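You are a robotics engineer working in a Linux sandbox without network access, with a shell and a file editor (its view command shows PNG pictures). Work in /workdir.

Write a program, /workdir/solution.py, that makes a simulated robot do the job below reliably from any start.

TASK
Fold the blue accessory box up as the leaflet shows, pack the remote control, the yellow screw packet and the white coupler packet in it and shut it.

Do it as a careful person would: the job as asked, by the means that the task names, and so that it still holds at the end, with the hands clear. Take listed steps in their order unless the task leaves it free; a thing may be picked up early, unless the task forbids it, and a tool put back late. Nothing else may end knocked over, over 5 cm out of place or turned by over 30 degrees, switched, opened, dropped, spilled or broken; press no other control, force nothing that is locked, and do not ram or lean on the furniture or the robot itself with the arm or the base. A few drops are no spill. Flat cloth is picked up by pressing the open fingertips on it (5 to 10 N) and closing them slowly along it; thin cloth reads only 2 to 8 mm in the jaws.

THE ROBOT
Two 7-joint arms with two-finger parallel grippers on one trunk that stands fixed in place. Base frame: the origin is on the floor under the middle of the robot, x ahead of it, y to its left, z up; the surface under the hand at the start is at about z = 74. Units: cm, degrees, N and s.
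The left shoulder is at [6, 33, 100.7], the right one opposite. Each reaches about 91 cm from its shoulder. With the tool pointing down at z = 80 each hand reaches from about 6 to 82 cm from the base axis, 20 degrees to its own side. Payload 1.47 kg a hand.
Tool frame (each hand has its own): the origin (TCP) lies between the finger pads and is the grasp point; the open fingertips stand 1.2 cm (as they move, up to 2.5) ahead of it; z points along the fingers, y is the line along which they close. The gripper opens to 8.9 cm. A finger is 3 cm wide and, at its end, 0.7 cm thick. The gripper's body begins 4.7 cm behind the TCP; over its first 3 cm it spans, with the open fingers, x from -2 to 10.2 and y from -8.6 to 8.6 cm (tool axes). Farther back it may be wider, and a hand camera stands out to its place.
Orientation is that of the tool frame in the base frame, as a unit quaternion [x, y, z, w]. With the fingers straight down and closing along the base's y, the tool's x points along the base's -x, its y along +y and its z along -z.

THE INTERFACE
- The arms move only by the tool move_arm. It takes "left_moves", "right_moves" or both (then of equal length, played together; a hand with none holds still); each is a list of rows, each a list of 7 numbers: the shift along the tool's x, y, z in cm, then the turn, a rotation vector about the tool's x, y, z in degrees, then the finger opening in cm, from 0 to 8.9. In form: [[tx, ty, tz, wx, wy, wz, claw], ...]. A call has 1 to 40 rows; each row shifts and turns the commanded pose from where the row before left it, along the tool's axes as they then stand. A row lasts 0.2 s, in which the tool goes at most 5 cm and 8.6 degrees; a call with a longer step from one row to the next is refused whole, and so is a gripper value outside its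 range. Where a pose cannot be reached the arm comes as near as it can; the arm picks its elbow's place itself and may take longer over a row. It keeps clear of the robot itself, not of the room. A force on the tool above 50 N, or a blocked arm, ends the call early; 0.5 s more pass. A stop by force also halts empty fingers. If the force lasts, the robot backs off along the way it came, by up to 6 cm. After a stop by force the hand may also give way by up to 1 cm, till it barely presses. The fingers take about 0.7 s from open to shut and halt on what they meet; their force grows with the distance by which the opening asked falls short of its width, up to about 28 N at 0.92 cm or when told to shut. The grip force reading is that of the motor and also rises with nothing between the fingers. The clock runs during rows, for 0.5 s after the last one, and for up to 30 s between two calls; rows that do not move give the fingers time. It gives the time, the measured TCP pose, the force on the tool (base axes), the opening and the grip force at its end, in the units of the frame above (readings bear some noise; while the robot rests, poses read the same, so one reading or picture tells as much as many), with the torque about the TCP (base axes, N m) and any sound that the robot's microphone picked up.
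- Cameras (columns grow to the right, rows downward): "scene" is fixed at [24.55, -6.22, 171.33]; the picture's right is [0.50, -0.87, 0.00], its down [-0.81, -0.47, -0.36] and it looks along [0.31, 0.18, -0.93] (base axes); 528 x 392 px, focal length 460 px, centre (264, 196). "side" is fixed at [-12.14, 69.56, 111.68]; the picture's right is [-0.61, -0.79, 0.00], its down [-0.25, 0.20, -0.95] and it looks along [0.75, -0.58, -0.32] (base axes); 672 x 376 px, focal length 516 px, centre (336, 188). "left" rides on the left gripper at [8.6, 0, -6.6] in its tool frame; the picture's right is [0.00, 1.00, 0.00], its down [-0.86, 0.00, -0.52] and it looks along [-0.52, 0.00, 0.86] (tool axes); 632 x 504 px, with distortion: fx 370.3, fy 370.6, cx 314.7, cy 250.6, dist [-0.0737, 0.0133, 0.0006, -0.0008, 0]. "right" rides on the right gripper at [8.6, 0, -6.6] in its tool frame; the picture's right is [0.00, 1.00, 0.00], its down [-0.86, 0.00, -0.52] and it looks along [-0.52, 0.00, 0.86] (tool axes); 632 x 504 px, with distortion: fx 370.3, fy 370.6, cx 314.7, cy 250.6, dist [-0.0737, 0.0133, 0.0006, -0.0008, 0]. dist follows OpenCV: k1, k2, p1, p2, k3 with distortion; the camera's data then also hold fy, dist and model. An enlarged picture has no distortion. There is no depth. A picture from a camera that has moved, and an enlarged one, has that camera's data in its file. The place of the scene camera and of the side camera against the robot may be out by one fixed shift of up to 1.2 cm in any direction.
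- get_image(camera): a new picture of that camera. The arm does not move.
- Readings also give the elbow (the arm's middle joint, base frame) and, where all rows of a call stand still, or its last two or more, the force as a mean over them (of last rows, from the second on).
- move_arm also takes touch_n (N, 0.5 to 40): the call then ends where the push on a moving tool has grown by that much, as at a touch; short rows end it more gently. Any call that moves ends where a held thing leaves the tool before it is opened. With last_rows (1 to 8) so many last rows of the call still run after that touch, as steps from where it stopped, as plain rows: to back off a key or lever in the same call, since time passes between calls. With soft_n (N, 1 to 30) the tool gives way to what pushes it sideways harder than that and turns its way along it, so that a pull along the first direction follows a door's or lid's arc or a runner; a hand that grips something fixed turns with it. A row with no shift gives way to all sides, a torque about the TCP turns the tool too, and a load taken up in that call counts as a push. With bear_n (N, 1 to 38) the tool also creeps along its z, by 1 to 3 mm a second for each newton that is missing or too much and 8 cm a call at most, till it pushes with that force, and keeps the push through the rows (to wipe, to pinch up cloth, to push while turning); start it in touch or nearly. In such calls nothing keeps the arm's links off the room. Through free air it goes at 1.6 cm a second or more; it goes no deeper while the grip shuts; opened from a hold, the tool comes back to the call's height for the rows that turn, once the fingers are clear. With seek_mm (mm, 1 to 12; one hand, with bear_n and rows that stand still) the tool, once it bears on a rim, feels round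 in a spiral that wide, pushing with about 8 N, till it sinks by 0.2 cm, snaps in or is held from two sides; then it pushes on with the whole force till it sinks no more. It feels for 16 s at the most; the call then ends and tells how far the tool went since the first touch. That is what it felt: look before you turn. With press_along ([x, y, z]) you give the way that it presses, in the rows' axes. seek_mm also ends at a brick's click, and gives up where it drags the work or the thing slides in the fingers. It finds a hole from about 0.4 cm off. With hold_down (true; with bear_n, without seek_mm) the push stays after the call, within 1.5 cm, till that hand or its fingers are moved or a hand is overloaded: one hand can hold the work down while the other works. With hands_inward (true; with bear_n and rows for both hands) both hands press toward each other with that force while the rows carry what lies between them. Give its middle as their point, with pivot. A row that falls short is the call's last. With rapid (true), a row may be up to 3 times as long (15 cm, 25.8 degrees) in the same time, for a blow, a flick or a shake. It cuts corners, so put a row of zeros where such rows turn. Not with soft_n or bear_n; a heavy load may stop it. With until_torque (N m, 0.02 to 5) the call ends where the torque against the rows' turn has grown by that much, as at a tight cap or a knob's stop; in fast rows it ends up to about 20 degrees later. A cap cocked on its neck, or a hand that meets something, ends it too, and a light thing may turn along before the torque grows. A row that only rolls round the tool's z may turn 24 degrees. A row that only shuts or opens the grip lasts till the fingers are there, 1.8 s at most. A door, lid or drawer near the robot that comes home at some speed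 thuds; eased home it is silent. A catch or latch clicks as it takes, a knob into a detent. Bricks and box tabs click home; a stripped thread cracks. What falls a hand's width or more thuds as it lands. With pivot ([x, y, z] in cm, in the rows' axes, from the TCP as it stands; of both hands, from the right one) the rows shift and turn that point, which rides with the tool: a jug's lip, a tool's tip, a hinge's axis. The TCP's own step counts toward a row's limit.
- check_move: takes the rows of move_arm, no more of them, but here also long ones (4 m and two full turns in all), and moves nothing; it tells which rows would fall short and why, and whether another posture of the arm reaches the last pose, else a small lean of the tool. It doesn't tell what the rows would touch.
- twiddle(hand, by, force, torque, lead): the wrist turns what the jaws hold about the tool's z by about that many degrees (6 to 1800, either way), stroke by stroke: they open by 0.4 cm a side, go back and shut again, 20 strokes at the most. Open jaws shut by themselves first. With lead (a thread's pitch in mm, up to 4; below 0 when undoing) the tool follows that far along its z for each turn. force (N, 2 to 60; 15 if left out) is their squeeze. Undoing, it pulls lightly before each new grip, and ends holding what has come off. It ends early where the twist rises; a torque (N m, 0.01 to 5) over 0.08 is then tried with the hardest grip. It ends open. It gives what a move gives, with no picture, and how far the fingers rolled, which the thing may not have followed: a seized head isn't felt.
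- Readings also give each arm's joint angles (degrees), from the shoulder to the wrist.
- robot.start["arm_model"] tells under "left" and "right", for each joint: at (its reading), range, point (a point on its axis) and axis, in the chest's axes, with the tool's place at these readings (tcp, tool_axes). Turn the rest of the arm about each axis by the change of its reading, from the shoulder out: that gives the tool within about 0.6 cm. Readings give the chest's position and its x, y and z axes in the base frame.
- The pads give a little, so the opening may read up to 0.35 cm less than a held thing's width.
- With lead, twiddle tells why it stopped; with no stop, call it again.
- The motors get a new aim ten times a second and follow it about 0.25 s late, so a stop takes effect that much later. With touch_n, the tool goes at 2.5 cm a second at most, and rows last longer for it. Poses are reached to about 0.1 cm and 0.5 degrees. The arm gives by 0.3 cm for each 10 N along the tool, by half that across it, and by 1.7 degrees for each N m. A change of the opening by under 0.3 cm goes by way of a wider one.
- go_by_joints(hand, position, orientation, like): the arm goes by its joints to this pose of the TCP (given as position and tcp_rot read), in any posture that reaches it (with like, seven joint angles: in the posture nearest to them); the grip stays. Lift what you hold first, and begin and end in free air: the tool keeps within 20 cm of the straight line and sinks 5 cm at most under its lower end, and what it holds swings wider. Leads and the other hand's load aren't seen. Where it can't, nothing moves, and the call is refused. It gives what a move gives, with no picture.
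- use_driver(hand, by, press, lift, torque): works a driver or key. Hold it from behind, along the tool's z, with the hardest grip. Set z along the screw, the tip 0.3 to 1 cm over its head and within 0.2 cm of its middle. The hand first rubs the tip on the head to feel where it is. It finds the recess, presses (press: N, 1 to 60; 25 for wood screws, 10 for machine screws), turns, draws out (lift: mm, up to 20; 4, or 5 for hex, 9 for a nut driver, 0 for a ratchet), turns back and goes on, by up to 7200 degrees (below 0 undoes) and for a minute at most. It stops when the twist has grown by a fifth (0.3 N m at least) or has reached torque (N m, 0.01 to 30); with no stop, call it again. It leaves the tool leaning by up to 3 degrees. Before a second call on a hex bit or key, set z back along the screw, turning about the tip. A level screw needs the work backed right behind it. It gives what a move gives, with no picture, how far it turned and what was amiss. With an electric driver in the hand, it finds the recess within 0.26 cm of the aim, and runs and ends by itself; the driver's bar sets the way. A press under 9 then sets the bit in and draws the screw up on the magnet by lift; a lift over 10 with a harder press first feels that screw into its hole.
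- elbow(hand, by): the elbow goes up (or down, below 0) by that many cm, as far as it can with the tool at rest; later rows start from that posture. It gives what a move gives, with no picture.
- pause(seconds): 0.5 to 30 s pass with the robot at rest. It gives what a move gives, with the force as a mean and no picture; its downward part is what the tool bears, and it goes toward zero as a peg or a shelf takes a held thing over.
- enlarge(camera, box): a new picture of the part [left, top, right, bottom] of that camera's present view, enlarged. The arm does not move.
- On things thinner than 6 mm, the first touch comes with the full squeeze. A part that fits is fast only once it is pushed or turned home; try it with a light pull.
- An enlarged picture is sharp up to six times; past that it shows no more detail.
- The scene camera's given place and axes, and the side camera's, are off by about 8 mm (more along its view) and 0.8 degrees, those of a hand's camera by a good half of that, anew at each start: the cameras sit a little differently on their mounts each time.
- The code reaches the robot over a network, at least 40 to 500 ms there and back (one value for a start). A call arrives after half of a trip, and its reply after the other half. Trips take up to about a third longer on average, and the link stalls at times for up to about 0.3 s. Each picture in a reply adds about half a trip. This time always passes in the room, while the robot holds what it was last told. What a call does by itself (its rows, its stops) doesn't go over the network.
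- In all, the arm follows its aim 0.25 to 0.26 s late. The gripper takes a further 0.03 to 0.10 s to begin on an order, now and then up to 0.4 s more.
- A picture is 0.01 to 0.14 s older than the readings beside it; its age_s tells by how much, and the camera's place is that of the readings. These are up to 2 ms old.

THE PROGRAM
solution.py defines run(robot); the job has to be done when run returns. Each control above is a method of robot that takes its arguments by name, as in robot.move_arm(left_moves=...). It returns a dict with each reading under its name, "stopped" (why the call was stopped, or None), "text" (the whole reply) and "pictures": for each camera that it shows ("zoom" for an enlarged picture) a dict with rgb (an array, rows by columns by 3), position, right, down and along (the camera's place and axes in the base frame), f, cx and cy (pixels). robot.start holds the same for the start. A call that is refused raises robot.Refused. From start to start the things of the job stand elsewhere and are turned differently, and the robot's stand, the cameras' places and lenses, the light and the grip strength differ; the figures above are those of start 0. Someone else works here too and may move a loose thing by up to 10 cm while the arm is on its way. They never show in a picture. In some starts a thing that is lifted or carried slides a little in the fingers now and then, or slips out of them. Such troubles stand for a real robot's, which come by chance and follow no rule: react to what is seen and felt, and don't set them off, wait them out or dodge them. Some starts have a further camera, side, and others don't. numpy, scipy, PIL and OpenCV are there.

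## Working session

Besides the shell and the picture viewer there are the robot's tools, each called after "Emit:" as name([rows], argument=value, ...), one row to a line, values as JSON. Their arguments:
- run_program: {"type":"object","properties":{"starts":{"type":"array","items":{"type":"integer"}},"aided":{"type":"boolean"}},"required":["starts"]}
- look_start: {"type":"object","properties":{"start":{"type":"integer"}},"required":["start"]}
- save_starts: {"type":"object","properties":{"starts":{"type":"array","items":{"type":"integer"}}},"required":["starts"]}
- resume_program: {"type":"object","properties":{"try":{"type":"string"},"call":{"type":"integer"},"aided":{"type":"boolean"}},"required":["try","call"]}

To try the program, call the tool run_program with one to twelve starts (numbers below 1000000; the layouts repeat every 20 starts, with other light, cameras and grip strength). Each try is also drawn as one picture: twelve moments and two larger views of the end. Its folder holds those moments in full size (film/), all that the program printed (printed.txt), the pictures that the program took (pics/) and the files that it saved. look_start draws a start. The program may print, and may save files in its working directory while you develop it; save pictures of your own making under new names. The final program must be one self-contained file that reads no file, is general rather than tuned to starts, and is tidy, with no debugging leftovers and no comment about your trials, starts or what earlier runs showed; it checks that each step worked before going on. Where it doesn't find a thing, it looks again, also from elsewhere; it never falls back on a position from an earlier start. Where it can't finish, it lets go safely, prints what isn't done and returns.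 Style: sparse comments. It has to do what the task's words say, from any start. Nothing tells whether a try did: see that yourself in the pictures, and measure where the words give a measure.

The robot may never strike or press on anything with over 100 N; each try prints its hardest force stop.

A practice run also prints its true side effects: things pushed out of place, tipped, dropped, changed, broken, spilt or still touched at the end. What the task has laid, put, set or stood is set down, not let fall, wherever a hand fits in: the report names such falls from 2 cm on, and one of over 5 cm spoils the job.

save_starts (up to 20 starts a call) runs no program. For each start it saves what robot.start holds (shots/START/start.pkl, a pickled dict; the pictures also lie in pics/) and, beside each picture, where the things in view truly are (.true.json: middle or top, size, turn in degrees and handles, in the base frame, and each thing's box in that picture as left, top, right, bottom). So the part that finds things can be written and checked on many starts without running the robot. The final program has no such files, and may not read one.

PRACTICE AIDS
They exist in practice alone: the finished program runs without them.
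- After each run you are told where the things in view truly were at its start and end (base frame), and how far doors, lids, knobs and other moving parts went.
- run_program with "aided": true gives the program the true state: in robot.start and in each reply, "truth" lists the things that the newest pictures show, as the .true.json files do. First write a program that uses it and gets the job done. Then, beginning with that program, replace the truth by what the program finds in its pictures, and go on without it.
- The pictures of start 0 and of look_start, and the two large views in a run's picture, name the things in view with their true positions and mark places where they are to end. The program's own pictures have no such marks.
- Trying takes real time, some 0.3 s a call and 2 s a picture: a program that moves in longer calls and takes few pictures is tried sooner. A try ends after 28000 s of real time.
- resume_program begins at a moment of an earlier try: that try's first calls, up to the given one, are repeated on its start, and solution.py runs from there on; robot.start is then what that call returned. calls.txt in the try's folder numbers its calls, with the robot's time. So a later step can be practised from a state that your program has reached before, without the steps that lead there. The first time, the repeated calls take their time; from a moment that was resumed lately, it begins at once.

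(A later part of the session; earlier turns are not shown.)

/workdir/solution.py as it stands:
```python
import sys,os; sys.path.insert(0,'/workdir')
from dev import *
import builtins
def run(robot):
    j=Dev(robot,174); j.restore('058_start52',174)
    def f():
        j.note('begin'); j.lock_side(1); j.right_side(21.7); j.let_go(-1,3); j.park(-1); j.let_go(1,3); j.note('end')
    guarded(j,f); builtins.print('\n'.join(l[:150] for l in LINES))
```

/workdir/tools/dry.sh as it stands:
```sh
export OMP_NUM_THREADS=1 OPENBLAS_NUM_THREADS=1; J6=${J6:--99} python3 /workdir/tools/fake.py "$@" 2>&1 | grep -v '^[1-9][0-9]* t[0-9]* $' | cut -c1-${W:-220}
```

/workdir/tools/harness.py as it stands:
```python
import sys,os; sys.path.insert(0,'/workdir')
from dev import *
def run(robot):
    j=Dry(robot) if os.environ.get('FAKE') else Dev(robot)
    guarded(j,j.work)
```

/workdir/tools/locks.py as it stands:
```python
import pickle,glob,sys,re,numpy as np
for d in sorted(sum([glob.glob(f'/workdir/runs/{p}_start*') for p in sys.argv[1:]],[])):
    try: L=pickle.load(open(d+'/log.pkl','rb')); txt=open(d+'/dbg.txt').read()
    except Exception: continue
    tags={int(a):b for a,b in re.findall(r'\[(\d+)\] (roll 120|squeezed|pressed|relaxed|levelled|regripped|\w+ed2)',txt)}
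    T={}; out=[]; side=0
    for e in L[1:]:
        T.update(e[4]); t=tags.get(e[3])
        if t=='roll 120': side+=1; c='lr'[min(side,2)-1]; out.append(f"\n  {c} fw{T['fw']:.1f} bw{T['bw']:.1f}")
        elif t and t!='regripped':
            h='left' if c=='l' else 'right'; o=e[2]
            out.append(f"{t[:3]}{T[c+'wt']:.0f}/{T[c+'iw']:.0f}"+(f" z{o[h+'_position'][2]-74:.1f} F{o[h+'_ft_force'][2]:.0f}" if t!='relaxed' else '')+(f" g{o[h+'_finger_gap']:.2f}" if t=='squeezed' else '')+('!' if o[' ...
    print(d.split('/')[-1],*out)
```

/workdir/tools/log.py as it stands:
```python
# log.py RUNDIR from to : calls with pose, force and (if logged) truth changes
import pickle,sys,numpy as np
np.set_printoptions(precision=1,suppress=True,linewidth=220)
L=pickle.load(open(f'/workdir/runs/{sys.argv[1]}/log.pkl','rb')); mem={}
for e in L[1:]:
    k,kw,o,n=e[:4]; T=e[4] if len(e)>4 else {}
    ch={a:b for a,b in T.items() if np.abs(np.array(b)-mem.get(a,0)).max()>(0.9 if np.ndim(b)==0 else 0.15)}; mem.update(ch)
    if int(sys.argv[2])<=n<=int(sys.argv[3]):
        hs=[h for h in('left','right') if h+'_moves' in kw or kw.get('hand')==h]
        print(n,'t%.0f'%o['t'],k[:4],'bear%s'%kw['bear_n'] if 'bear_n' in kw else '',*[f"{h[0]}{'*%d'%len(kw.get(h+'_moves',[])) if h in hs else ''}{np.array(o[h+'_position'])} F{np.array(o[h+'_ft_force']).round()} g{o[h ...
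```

Emit:
resume_program(try="058_start52", call=174, aided=true)

```text
start 52: the program ran to its end; ended at 552 s after 52 calls; force stops 0; side effects: none; picture: runs/059_start52/film.png
truly, at the start (base frame, cm): blue accessory box middle [46.1, 20.2, 74.1], turned -104.0 degrees; remote control middle [61.0, -3.4, 75.8], turned -90.0 degrees; blue accessory box inside top [46.4, 20.1, 74.3], turned -104.0 degrees; yellow screw packet middle [61.0, -10.8, 75.8], turned -90.0 degrees; white coupler packet middle [61.0, -18.3, 75.8], turned -90.0 degrees; blue accessory box left back ear middle [58.4, 29.7, 74.1], turned to 0.0 degrees (shut 90.0, open 0.0); blue accessory box left outer wall middle [49.4, 33.3, 74.1], turned to 0.0 degrees (shut 90.0, open 0.0); blue accessory box left wall top middle [50.4, 37.1, 74.1], turned to 0.0 degrees (shut 90.0, open 0.0); blue accessory box back wall middle [55.6, 17.8, 74.1], turned to -0.0 degrees (shut 90.0, open 0.0); blue accessory box left lid wing middle [67.7, 26.5, 74.1], turned to 0.0 degrees (shut 90.0, open 0.0); blue accessory box left inner wall middle [51.3, 40.9, 74.1], turned to 0.0 degrees (shut 90.0, open 0.0); blue accessory box lid middle [64.9, 15.4, 74.1], turned to -0.0 degrees (shut 90.0, open 0.0); blue accessory box left front ear middle [39.7, 34.4, 74.1], turned to -0.0 degrees (shut 90.0, open 0.0); blue accessory box front wall middle [36.6, 22.6, 74.1], turned to 0.0 degrees (shut 90.0, open 0.0); blue accessory box right inner wall middle [40.8, -0.6, 74.1], turned to 0.0 degrees (shut 90.0, open 0.0); blue accessory box right back ear middle [52.4, 5.9, 74.1], turned to 0.0 degrees (shut 90.0, open 0.0)
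truly, at the end (base frame, cm): blue accessory box middle [42.2, 13.8, 74.1], turned -90.0 degrees; remote control middle [61.0, -3.4, 75.8], turned -90.0 degrees; blue accessory box inside top [42.6, 13.8, 74.3], turned -90.0 degrees; yellow screw packet middle [61.0, -10.8, 75.8], turned -90.0 degrees; white coupler packet middle [61.0, -18.3, 75.8], turned -90.0 degrees; red t-shirt middle [42.0, -37.0, 77.3]; blue accessory box left wall top middle [42.3, 28.2, 80.2], turned to 35.3 degrees (shut 90.0, open 0.0); grey washing basket middle [43.0, -37.6, 76.0], turned -90.0 degrees; blue accessory box left lid wing middle [52.1, 25.1, 87.0], turned to 1.1 degrees (shut 90.0, open 0.0); blue accessory box left inner wall middle [42.3, 24.8, 81.8], turned to 73.2 degrees (shut 90.0, open 0.0); blue accessory box left outer wall middle [42.3, 25.9, 77.0], turned to 51.4 degrees (shut 90.0, open 0.0); blue accessory box left front ear middle [38.0, 23.3, 78.2], turned to 89.6 degrees (shut 90.0, open 0.0); blue accessory box left back ear middle [46.8, 23.6, 78.3], turned to 82.2 degrees (shut 90.0, open 0.0); blue accessory box right inner wall middle [42.1, -7.6, 74.3], turned to 0.8 degrees (shut 90.0, open 0.0); blue accessory box tuck flap middle [54.6, 13.7, 95.9], turned to 0.1 degrees (shut 90.0, open 0.0); blue accessory box right lid wing middle [51.9, 2.3, 87.0], turned to 1.2 degrees (shut 90.0, open 0.0)
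truly, parts that move: blue accessory box left back ear turns from 90 (shut) to 0 (open) degrees: 0 at the start, -0.2 to 149.4 on the way, 82.2 at the end; blue accessory box left outer wall turns from 90 (shut) to 0 (open) degrees: 0 at the start, -0.8 to 90.4 on the way, 51.4 at the end; blue accessory box left wall top turns from 90 (shut) to 0 (open) degrees: 0 at the start, 0 to 63.7 on the way, 35.3 at the end; blue accessory box back wall turns from 90 (shut) to 0 (open) degrees: -0 at the start, -0.1 to 136.1 on the way, 74 at the end; blue accessory box left lid wing turns from 90 (shut) to 0 (open) degrees: 0 at the start, 0 to 1.6 on the way, 1.1 at the end; blue accessory box left inner wall turns from 90 (shut) to 0 (open) degrees: 0 at the start, 0 to 124.2 on the way, 73.2 at the end; blue accessory box lid turns from 90 (shut) to 0 (open) degrees: -0 at the start, -0.8 to 1.3 on the way, 0.2 at the end; blue accessory box left front ear turns from 90 (shut) to 0 (open) degrees: -0 at the start, -0.5 to 168 on the way, 89.6 at the end
box[ 0.1 -0.   0.6]
[187] relaxed: l[-1.8  9.3  1.7] F[ 0. -1. -0.] g3.03 1N liw=116 lwt=52 box[0.2 0.1 0.6]
[188] squeezed: l[-2.1  9.4  1.3] F[1. 1. 1.] g1.06 4N liw=120 lwt=58 box[ 0.1 -0.   0.6]
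[189] pressed: l[-2.   9.4  1.3] F[-1.  1.  7.] g0.94 3N  box[ 0.2 -0.1  0.6]
[190] pinched2: l[-2.3  9.6  1.7] F[ 3.  1. -4.] g0.94 27N  box[-0.   0.2  0.6]
[191] eased2: l[-2.1  9.4  1.7] F[ 1. -0. -0.] g1.07 3N 
[192] relaxed: l[-2.1  9.4  1.8] F[ 0. -1.  0.] g3.00 0N liw=116 lwt=53
[193] squeezed: l[-2.2  9.4  1.3] F[-0.  1.  2.] g0.99 3N liw=120 lwt=59
[194] pressed: l[-2.1  9.3  1.2] F[-1.  2.  8.] g0.91 3N lwt=62
[195] pinched2: l[-2.3  9.7  1.8] F[ 1.  0. -5.] g0.91 28N  box[0.1 0.2 0.6]
[196] eased2: l[-2.2  9.4  1.7] F[ 0. -0. -0.] g1.00 4N lwt=59
[197] relaxed: l[-2.2  9.4  1.7] F[ 0. -1.  1.] g3.07 1N liw=115 lwt=53
[198] squeezed: l[-2.2  9.3  1.3] F[1. 2. 2.] g0.91 21N liw=121 lwt=59
[199] pressed: l[-2.2  9.3  1.4] F[ 1.  1. -0.] g0.91 20N 
[200] pinched2: l[-2.4  9.5  1.8] F[ 2.  0. -5.] g0.91 21N  box[ 0.1 -0.   0.6]
[201] eased2: l[-2.2  9.2  1.6] F[0. 1. 0.] g0.91 11N 
[202] relaxed: l[-2.2  9.2  1.6] F[ 0. -1.  0.] g2.95 0N liw=116 lwt=52
[203] squeezed: l[-2.1  9.3  1.3] F[-1. -0.  5.] g1.01 3N liw=120 lwt=59
[204] pressed: l[-2.   9.3  1.2] F[-1. -0.  4.] g0.92 2N liw=118 lwt=62
[205] pinched2: l[-2.2  9.6  1.7] F[ 1. -1. -3.] g0.92 28N 
[206] eased2: l[-2.1  9.4  1.6] F[ 1. -1.  0.] g0.94 4N liw=120 lwt=59
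[207] relaxed: l[-2.1  9.4  1.7] F[ 0. -0.  1.] g3.04 1N liw=115 lwt=55
   >> 208 stopped in row 9 (left hand): the held thing left the tool
[209] squeezed: l[-2.2  9.5  1.4] F[ 1. -1.  0.] g0.94 3N liw=120 lwt=60
[210] pressed: l[-2.1  9.4  1.2] F[-2. -1.  7.] g0.94 3N liw=117 lwt=63
[211] pinched2: l[-2.4  9.6  1.7] F[ 1. -2. -4.] g0.94 28N  box[0.1 0.2 0.6]
[212] eased2: l[-2.3  9.5  1.8] F[ 1. -2.  0.] g0.94 2N liw=120 lwt=60
[213] relaxed: l[-2.3  9.5  1.8] F[-0. -1.  0.] g3.02 1N liw=115 lwt=55
   >> 214 stopped in row 10 (left hand): the held thing left the tool
[215] squeezed: l[-2.4  9.5  1.4] F[ 1. -2.  0.] g0.98 2N liw=120 lwt=60 box[ 0.2 -0.   0.6]
[216] pressed: l[-2.2  9.4  1.2] F[-1. -1.  6.] g0.93 2N liw=117 lwt=63
[217] pinched2: l[-2.5  9.7  1.7] F[ 2. -1. -4.] g0.93 28N  box[0.1 0.2 0.6]
[218] eased2: l[-2.4  9.5  1.7] F[ 0. -1. -0.] g0.93 3N liw=120 lwt=60 box[ 0.2 -0.   0.6]
[219] relaxed: l[-2.4  9.5  1.7] F[-0. -1.  0.] g3.04 1N liw=115 lwt=55 box[ 0.2 -0.   0.6]
GIVEUP the left wall did not lock
t 551.9 real 195
```

```bash
cd /workdir && cp tools/final_057.py solution.py; head -14 runs/059_start52/dbg.txt | cut -c1-220; python tools/log.py 059_start52 175 182 both | cut -c1-330
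```

```text
[174] begin: l[-1.9 16.8 10.5] F[ 0.  2. -0.] g0.02 r[ 0.3 -9.4  1.4] F[-0. -1.  0.] g0.32 25N 
[176] roll 120: l[-2.4  7.8  5.2] F[ 1. -1.  1.] g4.69 2N lwt=48 liw=79 rfe=90 lfe=92 rbe=89 low=89 lbe=91 fw=90 bw=76 box[0.2 0.2 0.6]
[178] squeezed: l[-2.   9.3  1.9] F[ 4. -5.  8.] g2.96 23N liw=116 rfe=86 rbe=85 fw=91 box[-0.   0.8  0.6]
[179] pressed: l[-1.5  8.9  1.4] F[-2.  2. 10.] g2.59 28N lfe=90 rfe=89 rbe=89 bw=79
[180] pinched2: l[-1.9  9.3  1.7] F[ 2.  3. -0.] g1.02 27N liw=124 rfe=92 lwt=54 bw=80 box[ 0.1 -0.1  0.6]
[181] eased2: l[-1.7  9.2  1.8] F[ 1.  2. -0.] g1.29 13N bw=81 box[ 0.2 -0.1  0.6]
[182] relaxed: l[-1.7  9.1  1.7] F[ 0. -1.  0.] g2.94 0N liw=119 lwt=46 box[0.2 0.2 0.6]
[183] squeezed: l[-2.1  9.4  1.5] F[2. 1. 0.] g1.20 8N liw=123 lwt=54 box[-0.   0.1  1.6]
[184] pressed: l[-1.9  9.4  1.3] F[-2.  1.  5.] g1.08 6N lwt=57 bw=82 box[ 0.1 -0.1  0.6]
[185] pinched2: l[-2.   9.5  1.8] F[ 2.  2. -3.] g0.94 23N  box[-0.   0.1  0.6]
[186] eased2: l[-1.9  9.4  1.7] F[1. 1. 0.] g0.94 22N  box[ 0.1 -0.   0.6]
[187] relaxed: l[-1.8  9.3  1.7] F[ 0. -1. -0.] g3.03 1N liw=116 lwt=52 box[0.2 0.1 0.6]
[188] squeezed: l[-2.1  9.4  1.3] F[1. 1. 1.] g1.06 4N liw=120 lwt=58 box[ 0.1 -0.   0.6]
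[189] pressed: l[-2.   9.4  1.3] F[-1.  1.  7.] g0.94 3N  box[ 0.2 -0.1  0.6]
175 t435 move  l*21[39.4 23.4 82.8] F[1. 0. 2.] g7.0 r[42.2  4.4 77.8] F[-1. -1. -0.] g0.3  blu=[42.2 13.9 74.4  0.   2. ] rem=[61.  -3.4 75.8  0.   0. ] yel=[ 61.  -10.8  75.8   0.    0. ] whi=[ 61.  -18.3  75.8   0.    0. ] lwt=64 rfe=90 rbe=90 liw=23 lfe=92 low=90 lbe=99 rwt=1 fw=90 bw=76
176 t438 move  l*9[39.2 21.9 81.5] F[ 1. -1.  1.] g4.7 r[42.2  4.4 77.8] F[-1.  0.  0.] g0.3  lwt=48 liw=79 low=89 lbe=91
177 t443 move  l*19[39.9 21.9 78.7] F[-2.  3. 30.] g3.9 r[42.2  4.4 77.7] F[-1. -2.  0.] g0.3  blu=[42.2 13.7 74.2  0.   1. ] liw=112 rfe=91 lwt=40 rbe=91 lbe=89 bw=76
178 t446 move  l*9[39.6 23.1 78.3] F[ 4. -4.  6.] g3.0 r[42.1  4.7 77.9] F[-3.  4.  0.] g0.4  blu=[42.  14.6 74.3  0.   1. ] liw=116 rfe=86 rbe=85 lwt=45 fw=91
179 t448 move  l*9[40.1 22.8 77.8] F[-2.  2. 10.] g2.6 r[42.2  4.5 77.7] F[1. 1. 0.] g0.3 stopped in row 7 (left hand): the force on the tool changed  blu=[42.3 14.  74.2 -1.   1. ] lfe=90 rfe=89 rbe=89 lwt=49 bw=79
180 t450 move  l*2[39.7 23.1 78.1] F[ 2.  3. -0.] g1.0 r[42.2  4.4 77.8] F[-0. -3.  0.] g0.3  blu=[42.1 13.7 74.5  0.   0. ] low=90 liw=124 rfe=92 rbe=92 lwt=54 bw=80
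181 t452 move  l*5[39.9 23.1 78.2] F[ 1.  3. -0.] g1.3 r[42.2  4.4 77.7] F[-0. -3. -0.] g0.3  blu=[42.2 13.7 74.4  0.   1. ] lwt=53 bw=81
182 t454 move  l*5[39.9 23.  78.1] F[ 0. -1.  0.] g2.9 r[42.2  4.5 77.7] F[-0.  2.  0.] g0.3  blu=[42.2 14.  74.4  0.   1. ] liw=119 rfe=90 rbe=90 lwt=46
```

```bash
cd /workdir && sed -i 's/|\\w+ed2)/|\\w+ed2|borne)/' tools/locks.py && cp tools/harness.py solution.py && sh tools/dry.sh 0 9
```

```text
0 t764 
```

Emit:
run_program(starts=[52,73,74,75,76,77,78,79], aided=true)

```text
start 52: the program ran to its end; ended at 935 s after 374 calls; force stops 2, the hardest at 64 N; side effects: none; picture: runs/060_start52/film.png
truly, at the start (base frame, cm): blue accessory box middle [46.1, 20.2, 74.1], turned -104.0 degrees; remote control middle [61.0, -3.4, 75.8], turned -90.0 degrees; blue accessory box inside top [46.4, 20.1, 74.3], turned -104.0 degrees; yellow screw packet middle [61.0, -10.8, 75.8], turned -90.0 degrees; white coupler packet middle [61.0, -18.3, 75.8], turned -90.0 degrees; blue accessory box left back ear middle [58.4, 29.7, 74.1], turned to 0.0 degrees (shut 90.0, open 0.0); blue accessory box left outer wall middle [49.4, 33.3, 74.1], turned to 0.0 degrees (shut 90.0, open 0.0); blue accessory box left wall top middle [50.4, 37.1, 74.1], turned to 0.0 degrees (shut 90.0, open 0.0); blue accessory box back wall middle [55.6, 17.8, 74.1], turned to -0.0 degrees (shut 90.0, open 0.0); blue accessory box left lid wing middle [67.7, 26.5, 74.1], turned to 0.0 degrees (shut 90.0, open 0.0); blue accessory box left inner wall middle [51.3, 40.9, 74.1], turned to 0.0 degrees (shut 90.0, open 0.0); blue accessory box lid middle [64.9, 15.4, 74.1], turned to -0.0 degrees (shut 90.0, open 0.0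); blue accessory box left front ear middle [39.7, 34.4, 74.1], turned to -0.0 degrees (shut 90.0, open 0.0); blue accessory box front wall middle [36.6, 22.6, 74.1], turned to 0.0 degrees (shut 90.0, open 0.0); blue accessory box right inner wall middle [40.8, -0.6, 74.1], turned to 0.0 degrees (shut 90.0, open 0.0); blue accessory box right back ear middle [52.4, 5.9, 74.1], turned to 0.0 degrees (shut 90.0, open 0.0)
truly, at the end (base frame, cm): blue accessory box middle [41.2, 14.8, 74.1], turned -93.0 degrees; remote control middle [41.6, 14.7, 75.1], turned -93.0 degrees; blue accessory box inside top [41.6, 14.8, 74.3], turned -93.0 degrees; yellow screw packet middle [42.0, 20.2, 75.1], turned -98.0 degrees; white coupler packet middle [41.4, 9.1, 75.1], turned -90.0 degrees; red t-shirt middle [42.0, -37.0, 77.3]; grey washing basket middle [43.0, -37.6, 76.0], turned -90.0 degrees; blue accessory box left wall top middle [41.7, 24.4, 81.4], turned to 91.3 degrees (shut 90.0, open 0.0); blue accessory box left front ear middle [38.3, 24.5, 77.7], turned to 89.5 degrees (shut 90.0, open 0.0); blue accessory box left outer wall middle [41.7, 24.7, 77.8], turned to 89.6 degrees (shut 90.0, open 0.0); blue accessory box left lid wing middle [41.7, 23.6, 78.7], turned to 89.2 degrees (shut 90.0, open 0.0); blue accessory box left inner wall middle [41.7, 24.0, 77.8], turned to 88.1 degrees (shut 90.0, open 0.0); blue accessory box left back ear middle [45.0, 24.2, 77.6], turned to 89.6 degrees (shut 90.0, open 0.0); blue accessory box lid middle [41.2, 14.8, 81.5], turned to 88.7 degrees (shut 90.0, open 0.0); blue accessory box tuck flap middle [35.3, 15.1, 78.2], turned to 91.0 degrees (shut 90.0, open 0.0); goods board middle [60.0, -10.8, 74.5], turned -90.0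 degrees
truly, parts that move: blue accessory box left back ear turns from 90 (shut) to 0 (open) degrees: 0 at the start, -0.2 to 152.7 on the way, 89.6 at the end; blue accessory box left outer wall turns from 90 (shut) to 0 (open) degrees: 0 at the start, -1 to 90.3 on the way, 89.6 at the end; blue accessory box left wall top turns from 90 (shut) to 0 (open) degrees: 0 at the start, 0 to 99 on the way, 91.3 at the end; blue accessory box back wall turns from 90 (shut) to 0 (open) degrees: -0 at the start, -0.1 to 136.3 on the way, 91 at the end; blue accessory box left lid wing turns from 90 (shut) to 0 (open) degrees: 0 at the start, 0 to 164.4 on the way, 89.2 at the end; blue accessory box left inner wall turns from 90 (shut) to 0 (open) degrees: 0 at the start, 0 to 110.3 on the way, 88.1 at the end; blue accessory box lid turns from 90 (shut) to 0 (open) degrees: -0 at the start, -4.7 to 88.7 on the way, 88.7 at the end; blue accessory box left front ear turns from 90 (shut) to 0 (open) degrees: -0 at the start, -1 to 164.7 on the way, 89.5 at the end
[372] lid felt: r[-4.  -0.1  7.6] F[ 1. -0.  1.] g0.00 
t 935.3 real 1692

start 73: the program ran to its end; ended at 872 s after 369 calls; force stops 1, the hardest at 52 N; side effects: none; picture: runs/060_start73/film.png
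truly, at the start (base frame, cm): blue accessory box middle [47.6, 11.8, 74.1], turned -99.0 degrees; remote control middle [66.0, -13.4, 75.8], turned -90.0 degrees; blue accessory box inside top [48.0, 11.7, 74.3], turned -99.0 degrees; yellow screw packet middle [66.0, -20.8, 75.8], turned -90.0 degrees; white coupler packet middle [66.0, -28.3, 75.8], turned -90.0 degrees; blue accessory box left outer wall middle [49.8, 25.1, 74.1], turned to 0.0 degrees (shut 90.0, open 0.0); blue accessory box left wall top middle [50.4, 29.1, 74.1], turned to 0.0 degrees (shut 90.0, open 0.0); blue accessory box left back ear middle [59.1, 22.4, 74.1], turned to 0.0 degrees (shut 90.0, open 0.0); blue accessory box left front ear middle [40.0, 25.4, 74.1], turned to -0.0 degrees (shut 90.0, open 0.0); blue accessory box left inner wall middle [51.0, 32.9, 74.1], turned to 0.0 degrees (shut 90.0, open 0.0); blue accessory box back wall middle [57.3, 10.2, 74.1], turned to -0.0 degrees (shut 90.0, open 0.0); blue accessory box front wall middle [38.0, 13.3, 74.1], turned to 0.0 degrees (shut 90.0, open 0.0); blue accessory box left lid wing middle [68.7, 20.0, 74.1], turned to 0.0 degrees (shut 90.0, open 0.0); blue accessory box lid middle [66.8, 8.7, 74.1], turned to -0.0 degrees (shut 90.0, open 0.0); blue accessory box right outer wall middle [45.5, -1.5, 74.1], turned to 0.0 degrees (shut 90.0, open 0.0); blue accessory box right back ear middle [55.2, -1.8, 74.1], turned to 0.0 degrees (shut 90.0, open 0.0)
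truly, at the end (base frame, cm): blue accessory box middle [42.8, 14.2, 74.1], turned -90.0 degrees; remote control middle [43.3, 14.4, 75.1], turned -89.0 degrees; blue accessory box inside top [43.2, 14.3, 74.3], turned -90.0 degrees; yellow screw packet middle [43.2, 20.3, 75.1], turned -89.0 degrees; white coupler packet middle [43.3, 8.1, 75.1], turned -87.0 degrees; blue accessory box left wall top middle [42.8, 23.8, 81.5], turned to 90.2 degrees (shut 90.0, open 0.0); red t-shirt middle [47.0, -47.0, 77.3]; blue accessory box left outer wall middle [42.8, 24.1, 77.8], turned to 89.6 degrees (shut 90.0, open 0.0); blue accessory box left front ear middle [39.3, 23.7, 77.7], turned to 89.5 degrees (shut 90.0, open 0.0); blue accessory box left lid wing middle [42.8, 23.0, 78.8], turned to 89.2 degrees (shut 90.0, open 0.0); blue accessory box left inner wall middle [42.8, 23.4, 77.9], turned to 89.3 degrees (shut 90.0, open 0.0); grey washing basket middle [48.0, -47.6, 76.0], turned -90.0 degrees; blue accessory box left back ear middle [46.1, 23.8, 77.6], turned to 89.6 degrees (shut 90.0, open 0.0); blue accessory box lid middle [42.9, 14.2, 81.5], turned to 88.4 degrees (shut 90.0, open 0.0); goods board middle [65.0, -20.8, 74.5], turned -90.0 degrees; blue accessory box tuck flap middle [36.9, 14.2, 78.3], turned to 91.2 degrees (shut 90.0, open 0.0)
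truly, parts that move: blue accessory box left outer wall turns from 90 (shut) to 0 (open) degrees: 0 at the start, -1.1 to 90.3 on the way, 89.6 at the end; blue accessory box left wall top turns from 90 (shut) to 0 (open) degrees: 0 at the start, 0 to 99.2 on the way, 90.2 at the end; blue accessory box left back ear turns from 90 (shut) to 0 (open) degrees: 0 at the start, -0.2 to 153.2 on the way, 89.6 at the end; blue accessory box left front ear turns from 90 (shut) to 0 (open) degrees: -0 at the start, -1.4 to 164.4 on the way, 89.5 at the end; blue accessory box left inner wall turns from 90 (shut) to 0 (open) degrees: 0 at the start, 0 to 104.1 on the way, 89.3 at the end; blue accessory box back wall turns from 90 (shut) to 0 (open) degrees: -0 at the start, -0.1 to 136.4 on the way, 91 at the end; blue accessory box front wall turns from 90 (shut) to 0 (open) degrees: 0 at the start, -25.1 to 135.4 on the way, 89.4 at the end; blue accessory box left lid wing turns from 90 (shut) to 0 (open) degrees: 0 at the start, 0 to 162 on the way, 89.2 at the end
[367] lid felt: r[-3.8 -0.   7.7] F[0. 1. 1.] g0.00  box[-0.2 -0.2 -0.6]
t 872.1 real 1513

start 74: the program ran to its end; ended at 846 s after 361 calls; force stops 1, the hardest at 59 N; side effects: none; picture: runs/060_start74/film.png
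truly, at the start (base frame, cm): blue accessory box middle [43.1, 7.4, 74.1], turned -75.0 degrees; remote control middle [65.6, -12.7, 75.8], turned -92.0 degrees; blue accessory box inside top [43.5, 7.5, 74.3], turned -75.0 degrees; yellow screw packet middle [65.4, -20.1, 75.8], turned -92.0 degrees; white coupler packet middle [65.2, -27.6, 75.8], turned -92.0 degrees; blue accessory box back wall middle [52.6, 10.0, 74.1], turned to -0.0 degrees (shut 90.0, open 0.0); blue accessory box left outer wall middle [39.6, 20.4, 74.1], turned to 0.0 degrees (shut 90.0, open 0.0); blue accessory box front wall middle [33.7, 4.9, 74.1], turned to 0.0 degrees (shut 90.0, open 0.0); blue accessory box left back ear middle [49.2, 21.8, 74.1], turned to 0.0 degrees (shut 90.0, open 0.0); blue accessory box right inner wall middle [48.7, -13.2, 74.1], turned to 0.0 degrees (shut 90.0, open 0.0); blue accessory box right outer wall middle [46.6, -5.6, 74.1], turned to 0.0 degrees (shut 90.0, open 0.0); blue accessory box right back ear middle [55.6, -1.9, 74.1], turned to 0.0 degrees (shut 90.0, open 0.0); blue accessory box left wall top middle [38.5, 24.3, 74.1], turned to 0.0 degrees (shut 90.0, open 0.0); blue accessory box left front ear middle [30.6, 16.7, 74.1], turned to -0.0 degrees (shut 90.0, open 0.0); blue accessory box lid middle [61.9, 12.5, 74.1], turned to -0.0 degrees (shut 90.0, open 0.0); red t-shirt middle [47.0, -47.0, 77.3]
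truly, at the end (base frame, cm): blue accessory box middle [42.5, 14.1, 74.1], turned -89.0 degrees; remote control middle [42.9, 14.0, 75.1], turned -89.0 degrees; blue accessory box inside top [42.9, 14.1, 74.3], turned -89.0 degrees; yellow screw packet middle [42.2, 19.7, 75.1], turned -89.0 degrees; white coupler packet middle [42.9, 8.4, 75.1], turned -87.0 degrees; blue accessory box left wall top middle [42.3, 23.7, 81.4], turned to 91.7 degrees (shut 90.0, open 0.0); red t-shirt middle [47.0, -47.0, 77.3]; blue accessory box left outer wall middle [42.3, 24.0, 77.8], turned to 89.6 degrees (shut 90.0, open 0.0); blue accessory box left front ear middle [38.9, 23.6, 77.7], turned to 89.5 degrees (shut 90.0, open 0.0); blue accessory box left lid wing middle [42.3, 22.9, 78.7], turned to 89.2 degrees (shut 90.0, open 0.0); blue accessory box left inner wall middle [42.3, 23.3, 77.8], turned to 87.8 degrees (shut 90.0, open 0.0); grey washing basket middle [48.0, -47.6, 76.0], turned -90.0 degrees; blue accessory box left back ear middle [45.6, 23.7, 77.6], turned to 89.6 degrees (shut 90.0, open 0.0); blue accessory box lid middle [42.5, 14.1, 81.4], turned to 89.0 degrees (shut 90.0, open 0.0); goods board middle [64.4, -20.0, 74.5], turned -92.0 degrees; blue accessory box tuck flap middle [36.6, 14.0, 78.1], turned to 90.7 degrees (shut 90.0, open 0.0)
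truly, parts that move: blue accessory box back wall turns from 90 (shut) to 0 (open) degrees: -0 at the start, -0.1 to 136.7 on the way, 91 at the end; blue accessory box left outer wall turns from 90 (shut) to 0 (open) degrees: 0 at the start, -1.2 to 90.3 on the way, 89.6 at the end; blue accessory box front wall turns from 90 (shut) to 0 (open) degrees: 0 at the start, -26.6 to 135.6 on the way, 89.3 at the end; blue accessory box left back ear turns from 90 (shut) to 0 (open) degrees: 0 at the start, -0.6 to 153.9 on the way, 89.6 at the end; blue accessory box right inner wall turns from 90 (shut) to 0 (open) degrees: 0 at the start, 0 to 99.9 on the way, 86.7 at the end; blue accessory box right outer wall turns from 90 (shut) to 0 (open) degrees: 0 at the start, -0.7 to 90.2 on the way, 89.6 at the end; blue accessory box right back ear turns from 90 (shut) to 0 (open) degrees: 0 at the start, 0 to 153.2 on the way, 89.6 at the end; blue accessory box left wall top turns from 90 (shut) to 0 (open) degrees: 0 at the start, 0 to 99.5 on the way, 91.7 at the end
[359] lid felt: r[-3.7 -0.1  7.7] F[ 0. -0.  0.] g0.00 
t 846.1 real 1517

start 75: the program ran to its end; ended at 969 s after 401 calls; force stops 2, the hardest at 56 N; side effects: none; picture: runs/060_start75/film.png
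truly, at the start (base frame, cm): blue accessory box middle [42.2, 22.9, 74.1], turned -101.0 degrees; remote control middle [58.8, -6.2, 75.8], turned 2.0 degrees; blue accessory box inside top [42.6, 22.8, 74.3], turned -101.0 degrees; yellow screw packet middle [66.2, -5.9, 75.8], turned 2.0 degrees; white coupler packet middle [73.7, -5.6, 75.8], turned 2.0 degrees; blue accessory box right inner wall middle [38.2, 1.9, 74.1], turned to 0.0 degrees (shut 90.0, open 0.0); red t-shirt middle [42.0, -32.0, 77.3]; blue accessory box right wall top middle [38.9, 5.7, 74.1], turned to 0.0 degrees (shut 90.0, open 0.0); grey washing basket middle [43.0, -32.6, 76.0], turned -90.0 degrees; blue accessory box right back ear middle [49.4, 9.1, 74.1], turned to 0.0 degrees (shut 90.0, open 0.0); goods board middle [66.2, -6.9, 74.5], turned 2.0 degrees; blue accessory box front wall middle [32.6, 24.8, 74.1], turned to 0.0 degrees (shut 90.0, open 0.0); blue accessory box right outer wall middle [39.7, 9.7, 74.1], turned to 0.0 degrees (shut 90.0, open 0.0); blue accessory box left front ear middle [35.0, 36.8, 74.1], turned to -0.0 degrees (shut 90.0, open 0.0); blue accessory box left outer wall middle [44.7, 36.2, 74.1], turned to 0.0 degrees (shut 90.0, open 0.0); blue accessory box right lid wing middle [59.2, 8.0, 74.1], turned to 0.0 degrees (shut 90.0, open 0.0)
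truly, at the end (base frame, cm): blue accessory box middle [41.9, 14.9, 74.1], turned -91.0 degrees; remote control middle [42.3, 14.8, 75.1], turned -90.0 degrees; blue accessory box inside top [42.3, 14.9, 74.3], turned -91.0 degrees; yellow screw packet middle [41.9, 20.6, 75.1], turned -91.0 degrees; white coupler packet middle [42.2, 9.0, 75.1], turned -89.0 degrees; red t-shirt middle [42.0, -32.0, 77.3]; grey washing basket middle [43.0, -32.6, 76.0], turned -90.0 degrees; blue accessory box left wall top middle [42.1, 24.4, 81.4], turned to 92.2 degrees (shut 90.0, open 0.0); blue accessory box left outer wall middle [42.1, 24.7, 77.8], turned to 89.6 degrees (shut 90.0, open 0.0); blue accessory box left front ear middle [38.7, 24.4, 77.7], turned to 89.6 degrees (shut 90.0, open 0.0); blue accessory box left lid wing middle [42.1, 23.6, 78.6], turned to 89.2 degrees (shut 90.0, open 0.0); blue accessory box left inner wall middle [42.1, 24.0, 77.8], turned to 87.2 degrees (shut 90.0, open 0.0); blue accessory box left back ear middle [45.4, 24.3, 77.6], turned to 89.6 degrees (shut 90.0, open 0.0); blue accessory box lid middle [42.0, 14.9, 81.4], turned to 89.6 degrees (shut 90.0, open 0.0); blue accessory box tuck flap middle [36.0, 15.0, 78.0], turned to 90.1 degrees (shut 90.0, open 0.0); blue accessory box front wall middle [35.7, 15.0, 77.8], turned to 89.2 degrees (shut 90.0, open 0.0)
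truly, parts that move: blue accessory box right inner wall turns from 90 (shut) to 0 (open) degrees: 0 at the start, 0 to 109.8 on the way, 89 at the end; blue accessory box right wall top turns from 90 (shut) to 0 (open) degrees: 0 at the start, -0.1 to 99.8 on the way, 90.4 at the end; blue accessory box right back ear turns from 90 (shut) to 0 (open) degrees: 0 at the start, -0.2 to 153 on the way, 89.6 at the end; blue accessory box front wall turns from 90 (shut) to 0 (open) degrees: 0 at the start, -24.8 to 135.1 on the way, 89.2 at the end; blue accessory box right outer wall turns from 90 (shut) to 0 (open) degrees: 0 at the start, -0.8 to 90.3 on the way, 89.6 at the end; blue accessory box left front ear turns from 90 (shut) to 0 (open) degrees: -0 at the start, -1.1 to 167.5 on the way, 89.6 at the end; blue accessory box left outer wall turns from 90 (shut) to 0 (open) degrees: 0 at the start, -1.2 to 90.3 on the way, 89.6 at the end; blue accessory box right lid wing turns from 90 (shut) to 0 (open) degrees: 0 at the start, 0 to 164.9 on the way, 89.2 at the end
[399] lid felt: r[-3.8 -0.1  7.7] F[ 0. -0. -0.] g0.02 
t 969.0 real 1724

start 76: the program ran to its end; ended at 921 s after 428 calls; force stops 1, the hardest at 53 N; side effects: none; picture: runs/060_start76/film.png
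truly, at the start (base frame, cm): blue accessory box middle [46.0, 14.9, 74.1], turned -101.0 degrees; remote control middle [69.0, -8.0, 75.8], turned -88.0 degrees; blue accessory box inside top [46.4, 14.9, 74.3], turned -101.0 degrees; yellow screw packet middle [69.3, -15.4, 75.8], turned -88.0 degrees; white coupler packet middle [69.6, -22.9, 75.8], turned -88.0 degrees; red t-shirt middle [47.0, -42.0, 77.3]; grey washing basket middle [48.0, -42.6, 76.0], turned -90.0 degrees; blue accessory box front wall middle [36.4, 16.8, 74.1], turned to 0.0 degrees (shut 90.0, open 0.0); blue accessory box right inner wall middle [42.0, -6.1, 74.1], turned to 0.0 degrees (shut 90.0, open 0.0); blue accessory box back wall middle [55.6, 13.1, 74.1], turned to -0.0 degrees (shut 90.0, open 0.0); blue accessory box right outer wall middle [43.4, 1.7, 74.1], turned to 0.0 degrees (shut 90.0, open 0.0); goods board middle [68.3, -15.4, 74.5], turned -88.0 degrees; blue accessory box right front ear middle [34.2, 4.7, 74.1], turned to -0.0 degrees (shut 90.0, open 0.0); blue accessory box left outer wall middle [48.5, 28.2, 74.1], turned to 0.0 degrees (shut 90.0, open 0.0); blue accessory box left front ear middle [38.8, 28.8, 74.1], turned to -0.0 degrees (shut 90.0, open 0.0); blue accessory box right wall top middle [42.7, -2.2, 74.1], turned to 0.0 degrees (shut 90.0, open 0.0)
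truly, at the end (base frame, cm): blue accessory box middle [42.1, 15.2, 74.1], turned -93.0 degrees; remote control middle [42.6, 15.3, 75.1], turned -93.0 degrees; blue accessory box inside top [42.5, 15.1, 74.3], turned -93.0 degrees; yellow screw packet middle [42.8, 20.8, 75.1], turned -96.0 degrees; white coupler packet middle [42.4, 9.9, 75.1], turned -91.0 degrees; red t-shirt middle [47.0, -42.0, 77.3]; blue accessory box left wall top middle [42.6, 24.7, 81.5], turned to 88.1 degrees (shut 90.0, open 0.0); grey washing basket middle [48.0, -42.6, 76.0], turned -90.0 degrees; blue accessory box left front ear middle [39.2, 24.8, 77.7], turned to 89.5 degrees (shut 90.0, open 0.0); blue accessory box left outer wall middle [42.6, 25.0, 77.8], turned to 89.6 degrees (shut 90.0, open 0.0); blue accessory box left lid wing middle [42.6, 23.9, 78.7], turned to 89.2 degrees (shut 90.0, open 0.0); blue accessory box left inner wall middle [42.6, 24.3, 77.9], turned to 91.3 degrees (shut 90.0, open 0.0); blue accessory box left back ear middle [45.9, 24.5, 77.6], turned to 89.6 degrees (shut 90.0, open 0.0); blue accessory box lid middle [42.1, 15.2, 81.5], turned to 88.9 degrees (shut 90.0, open 0.0); blue accessory box tuck flap middle [36.2, 15.5, 78.1], turned to 90.8 degrees (shut 90.0, open 0.0); blue accessory box front wall middle [35.9, 15.5, 77.8], turned to 89.3 degrees (shut 90.0, open 0.0)
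truly, parts that move: blue accessory box front wall turns from 90 (shut) to 0 (open) degrees: 0 at the start, -24.2 to 135.9 on the way, 89.3 at the end; blue accessory box right inner wall turns from 90 (shut) to 0 (open) degrees: 0 at the start, 0 to 109.5 on the way, 89.3 at the end; blue accessory box back wall turns from 90 (shut) to 0 (open) degrees: -0 at the start, -0.1 to 136.1 on the way, 91 at the end; blue accessory box right outer wall turns from 90 (shut) to 0 (open) degrees: 0 at the start, -0.7 to 90.3 on the way, 89.6 at the end; blue accessory box right front ear turns from 90 (shut) to 0 (open) degrees: -0 at the start, -5.5 to 167.2 on the way, 89.5 at the end; blue accessory box left outer wall turns from 90 (shut) to 0 (open) degrees: 0 at the start, -0.9 to 90.3 on the way, 89.6 at the end; blue accessory box left front ear turns from 90 (shut) to 0 (open) degrees: -0 at the start, -1.9 to 165.3 on the way, 89.5 at the end; blue accessory box right wall top turns from 90 (shut) to 0 (open) degrees: 0 at the start, 0 to 99 on the way, 90.1 at the end
[426] lid felt: r[-3.9 -0.1  7.6] F[-0.  0.  1.] g0.00 
t 921.2 real 1630

start 77: the program ran to its end; ended at 858 s after 364 calls; force stops 1, the hardest at 58 N; side effects: none; picture: runs/060_start77/film.png
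truly, at the start (base frame, cm): blue accessory box middle [40.3, 14.9, 74.1], turned -84.0 degrees; remote control middle [56.3, -10.8, 75.8], turned 13.0 degrees; blue accessory box inside top [40.7, 15.0, 74.3], turned -84.0 degrees; yellow screw packet middle [63.5, -9.2, 75.8], turned 13.0 degrees; white coupler packet middle [70.8, -7.5, 75.8], turned 13.0 degrees; blue accessory box back wall middle [50.1, 15.9, 74.1], turned to -0.0 degrees (shut 90.0, open 0.0); blue accessory box left back ear middle [48.7, 28.1, 74.1], turned to 0.0 degrees (shut 90.0, open 0.0); blue accessory box lid middle [59.6, 16.9, 74.1], turned to -0.0 degrees (shut 90.0, open 0.0); blue accessory box left lid wing middle [58.5, 28.3, 74.1], turned to 0.0 degrees (shut 90.0, open 0.0); goods board middle [63.7, -10.1, 74.5], turned 13.0 degrees; blue accessory box right inner wall middle [42.5, -6.4, 74.1], turned to 0.0 degrees (shut 90.0, open 0.0); blue accessory box left outer wall middle [38.9, 28.4, 74.1], turned to 0.0 degrees (shut 90.0, open 0.0); blue accessory box right wall top middle [42.1, -2.5, 74.1], turned to 0.0 degrees (shut 90.0, open 0.0); blue accessory box right back ear middle [51.1, 3.7, 74.1], turned to 0.0 degrees (shut 90.0, open 0.0); blue accessory box tuck flap middle [68.9, 17.8, 74.1], turned to -0.0 degrees (shut 90.0, open 0.0); blue accessory box right lid wing middle [60.8, 5.5, 74.1], turned to 0.0 degrees (shut 90.0, open 0.0)
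truly, at the end (base frame, cm): blue accessory box middle [41.7, 14.9, 74.1], turned -93.0 degrees; remote control middle [42.1, 14.8, 75.1], turned -93.0 degrees; blue accessory box inside top [42.1, 14.8, 74.3], turned -93.0 degrees; yellow screw packet middle [42.2, 20.6, 75.1], turned -96.0 degrees; white coupler packet middle [41.9, 9.2, 75.1], turned -91.0 degrees; red t-shirt middle [42.0, -37.0, 77.3]; grey washing basket middle [43.0, -37.6, 76.0], turned -90.0 degrees; blue accessory box left wall top middle [42.2, 24.4, 81.4], turned to 91.6 degrees (shut 90.0, open 0.0); blue accessory box left front ear middle [38.8, 24.5, 77.7], turned to 89.5 degrees (shut 90.0, open 0.0); blue accessory box left outer wall middle [42.2, 24.7, 77.8], turned to 89.6 degrees (shut 90.0, open 0.0); blue accessory box left lid wing middle [42.1, 23.6, 78.7], turned to 89.2 degrees (shut 90.0, open 0.0); blue accessory box left inner wall middle [42.2, 24.0, 77.8], turned to 87.9 degrees (shut 90.0, open 0.0); blue accessory box left back ear middle [45.5, 24.2, 77.6], turned to 89.6 degrees (shut 90.0, open 0.0); blue accessory box lid middle [41.7, 14.9, 81.4], turned to 88.9 degrees (shut 90.0, open 0.0); blue accessory box tuck flap middle [35.8, 15.2, 78.1], turned to 90.7 degrees (shut 90.0, open 0.0); blue accessory box front wall middle [35.5, 15.2, 77.8], turned to 89.3 degrees (shut 90.0, open 0.0)
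truly, parts that move: blue accessory box back wall turns from 90 (shut) to 0 (open) degrees: -0 at the start, -0.1 to 136.4 on the way, 91 at the end; blue accessory box left back ear turns from 90 (shut) to 0 (open) degrees: 0 at the start, 0 to 151.5 on the way, 89.6 at the end; blue accessory box lid turns from 90 (shut) to 0 (open) degrees: -0 at the start, -4.2 to 89 on the way, 88.9 at the end; blue accessory box left lid wing turns from 90 (shut) to 0 (open) degrees: 0 at the start, 0 to 164.6 on the way, 89.2 at the end; blue accessory box right inner wall turns from 90 (shut) to 0 (open) degrees: 0 at the start, 0 to 109.9 on the way, 88.8 at the end; blue accessory box left outer wall turns from 90 (shut) to 0 (open) degrees: 0 at the start, -1.3 to 90.3 on the way, 89.6 at the end; blue accessory box right wall top turns from 90 (shut) to 0 (open) degrees: 0 at the start, 0 to 99.1 on the way, 90.7 at the end; blue accessory box right back ear turns from 90 (shut) to 0 (open) degrees: 0 at the start, 0 to 150.5 on the way, 89.6 at the end
[362] lid felt: r[-3.9  0.   7.7] F[-0.  0. -0.] g0.00 
t 858.1 real 1503

start 78: the program ran to its end; ended at 804 s after 365 calls; force stops 1, the hardest at 62 N; side effects: none; picture: runs/060_start78/film.png
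truly, at the start (base frame, cm): blue accessory box middle [36.8, 17.4, 74.1], turned -76.0 degrees; remote control middle [59.8, 2.0, 75.8], turned -93.0 degrees; blue accessory box inside top [37.2, 17.5, 74.3], turned -76.0 degrees; yellow screw packet middle [59.4, -5.4, 75.8], turned -93.0 degrees; white coupler packet middle [59.1, -12.9, 75.8], turned -93.0 degrees; blue accessory box back wall middle [46.4, 19.7, 74.1], turned to -0.0 degrees (shut 90.0, open 0.0); blue accessory box left back ear middle [43.3, 31.6, 74.1], turned to 0.0 degrees (shut 90.0, open 0.0); blue accessory box left outer wall middle [33.6, 30.5, 74.1], turned to 0.0 degrees (shut 90.0, open 0.0); blue accessory box right inner wall middle [41.9, -3.4, 74.1], turned to 0.0 degrees (shut 90.0, open 0.0); red t-shirt middle [42.0, -32.0, 77.3]; blue accessory box left wall top middle [32.7, 34.4, 74.1], turned to 0.0 degrees (shut 90.0, open 0.0); blue accessory box front wall middle [27.3, 15.1, 74.1], turned to 0.0 degrees (shut 90.0, open 0.0); blue accessory box right wall top middle [41.0, 0.4, 74.1], turned to 0.0 degrees (shut 90.0, open 0.0); blue accessory box lid middle [55.7, 22.0, 74.1], turned to -0.0 degrees (shut 90.0, open 0.0); blue accessory box left lid wing middle [53.0, 33.1, 74.1], turned to 0.0 degrees (shut 90.0, open 0.0); blue accessory box left front ear middle [24.5, 27.0, 74.1], turned to -0.0 degrees (shut 90.0, open 0.0)
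truly, at the end (base frame, cm): blue accessory box middle [42.2, 15.1, 74.1], turned -93.0 degrees; remote control middle [42.6, 15.0, 75.1], turned -93.0 degrees; blue accessory box inside top [42.6, 15.1, 74.3], turned -93.0 degrees; yellow screw packet middle [42.9, 20.5, 75.1], turned -98.0 degrees; white coupler packet middle [42.3, 9.6, 75.1], turned -91.0 degrees; red t-shirt middle [42.0, -32.0, 77.3]; grey washing basket middle [43.0, -32.6, 76.0], turned -90.0 degrees; blue accessory box left wall top middle [42.6, 24.6, 81.4], turned to 91.4 degrees (shut 90.0, open 0.0); blue accessory box left front ear middle [39.2, 24.8, 77.7], turned to 89.6 degrees (shut 90.0, open 0.0); blue accessory box left outer wall middle [42.6, 25.0, 77.8], turned to 89.6 degrees (shut 90.0, open 0.0); blue accessory box left lid wing middle [42.6, 23.9, 78.8], turned to 89.2 degrees (shut 90.0, open 0.0); blue accessory box left inner wall middle [42.6, 24.3, 77.8], turned to 88.0 degrees (shut 90.0, open 0.0); blue accessory box left back ear middle [45.9, 24.5, 77.6], turned to 89.6 degrees (shut 90.0, open 0.0); blue accessory box lid middle [42.2, 15.1, 81.5], turned to 88.5 degrees (shut 90.0, open 0.0); blue accessory box tuck flap middle [36.3, 15.4, 78.2], turned to 91.1 degrees (shut 90.0, open 0.0); blue accessory box front wall middle [36.0, 15.4, 77.8], turned to 89.3 degrees (shut 90.0, open 0.0)
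truly, parts that move: blue accessory box back wall turns from 90 (shut) to 0 (open) degrees: -0 at the start, -0.1 to 136.4 on the way, 91 at the end; blue accessory box left back ear turns from 90 (shut) to 0 (open) degrees: 0 at the start, -0.1 to 151.7 on the way, 89.6 at the end; blue accessory box left outer wall turns from 90 (shut) to 0 (open) degrees: 0 at the start, -1.2 to 90.3 on the way, 89.6 at the end; blue accessory box right inner wall turns from 90 (shut) to 0 (open) degrees: 0 at the start, 0 to 108.9 on the way, 89.2 at the end; blue accessory box left wall top turns from 90 (shut) to 0 (open) degrees: 0 at the start, 0 to 99.4 on the way, 91.4 at the end; blue accessory box front wall turns from 90 (shut) to 0 (open) degrees: 0 at the start, -24.4 to 135.2 on the way, 89.3 at the end; blue accessory box right wall top turns from 90 (shut) to 0 (open) degrees: 0 at the start, 0 to 97.1 on the way, 90.2 at the end; blue accessory box lid turns from 90 (shut) to 0 (open) degrees: -0 at the start, -4 to 88.5 on the way, 88.5 at the end
[363] lid felt: r[-3.9 -0.1  7.8] F[-0. -0.  0.] g0.00 
t 804.5 real 1424

start 79: the program ran to its end; ended at 819 s after 370 calls; force stops 1, the hardest at 55 N; side effects: none; picture: runs/060_start79/film.png
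truly, at the start (base frame, cm): blue accessory box middle [44.0, 15.1, 74.1], turned -77.0 degrees; remote control middle [69.3, -9.9, 75.8], turned -95.0 degrees; blue accessory box inside top [44.3, 15.2, 74.3], turned -77.0 degrees; yellow screw packet middle [68.6, -17.2, 75.8], turned -95.0 degrees; white coupler packet middle [67.9, -24.7, 75.8], turned -95.0 degrees; blue accessory box front wall middle [34.4, 12.9, 74.1], turned to 0.0 degrees (shut 90.0, open 0.0); blue accessory box back wall middle [53.5, 17.4, 74.1], turned to -0.0 degrees (shut 90.0, open 0.0); blue accessory box right outer wall middle [47.1, 2.0, 74.1], turned to 0.0 degrees (shut 90.0, open 0.0); blue accessory box right front ear middle [37.4, 0.9, 74.1], turned to -0.0 degrees (shut 90.0, open 0.0); blue accessory box right back ear middle [56.2, 5.4, 74.1], turned to 0.0 degrees (shut 90.0, open 0.0); blue accessory box left outer wall middle [40.8, 28.3, 74.1], turned to 0.0 degrees (shut 90.0, open 0.0); blue accessory box right wall top middle [48.0, -1.9, 74.1], turned to 0.0 degrees (shut 90.0, open 0.0); blue accessory box left front ear middle [31.7, 24.8, 74.1], turned to -0.0 degrees (shut 90.0, open 0.0); blue accessory box left back ear middle [50.5, 29.3, 74.1], turned to 0.0 degrees (shut 90.0, open 0.0); red t-shirt middle [47.0, -47.0, 77.3]; blue accessory box left wall top middle [39.9, 32.1, 74.1], turned to 0.0 degrees (shut 90.0, open 0.0)
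truly, at the end (base frame, cm): blue accessory box middle [42.1, 14.7, 74.1], turned -93.0 degrees; remote control middle [42.6, 14.6, 75.1], turned -93.0 degrees; blue accessory box inside top [42.5, 14.6, 74.3], turned -93.0 degrees; yellow screw packet middle [42.7, 20.4, 75.1], turned -94.0 degrees; white coupler packet middle [42.3, 8.9, 75.1], turned -85.0 degrees; blue accessory box left wall top middle [42.6, 24.2, 81.4], turned to 91.7 degrees (shut 90.0, open 0.0); red t-shirt middle [47.0, -47.0, 77.3]; blue accessory box left front ear middle [39.2, 24.3, 77.7], turned to 89.5 degrees (shut 90.0, open 0.0); blue accessory box left outer wall middle [42.7, 24.5, 77.8], turned to 89.6 degrees (shut 90.0, open 0.0); blue accessory box left lid wing middle [42.6, 23.4, 78.8], turned to 89.2 degrees (shut 90.0, open 0.0); blue accessory box left inner wall middle [42.6, 23.8, 77.8], turned to 87.8 degrees (shut 90.0, open 0.0); grey washing basket middle [48.0, -47.6, 76.0], turned -90.0 degrees; blue accessory box left back ear middle [45.9, 24.0, 77.6], turned to 89.6 degrees (shut 90.0, open 0.0); blue accessory box lid middle [42.1, 14.7, 81.5], turned to 88.5 degrees (shut 90.0, open 0.0); blue accessory box tuck flap middle [36.2, 15.0, 78.2], turned to 91.1 degrees (shut 90.0, open 0.0); blue accessory box front wall middle [35.9, 15.0, 77.8], turned to 89.3 degrees (shut 90.0, open 0.0)
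truly, parts that move: blue accessory box front wall turns from 90 (shut) to 0 (open) degrees: 0 at the start, -26 to 135.3 on the way, 89.3 at the end; blue accessory box back wall turns from 90 (shut) to 0 (open) degrees: -0 at the start, -0.1 to 136.4 on the way, 91 at the end; blue accessory box right outer wall turns from 90 (shut) to 0 (open) degrees: 0 at the start, -0.7 to 90.3 on the way, 89.6 at the end; blue accessory box right front ear turns from 90 (shut) to 0 (open) degrees: -0 at the start, -8 to 169.8 on the way, 89.6 at the end; blue accessory box right back ear turns from 90 (shut) to 0 (open) degrees: 0 at the start, 0 to 154.2 on the way, 89.6 at the end; blue accessory box left outer wall turns from 90 (shut) to 0 (open) degrees: 0 at the start, -1 to 90.3 on the way, 89.6 at the end; blue accessory box right wall top turns from 90 (shut) to 0 (open) degrees: 0 at the start, 0 to 99.2 on the way, 91.5 at the end; blue accessory box left front ear turns from 90 (shut) to 0 (open) degrees: -0 at the start, -1.3 to 169 on the way, 89.5 at the end
[368] lid felt: r[-3.7 -0.1  7.9] F[-0. -0. -0.] g0.02 
t 818.8 real 1505
```

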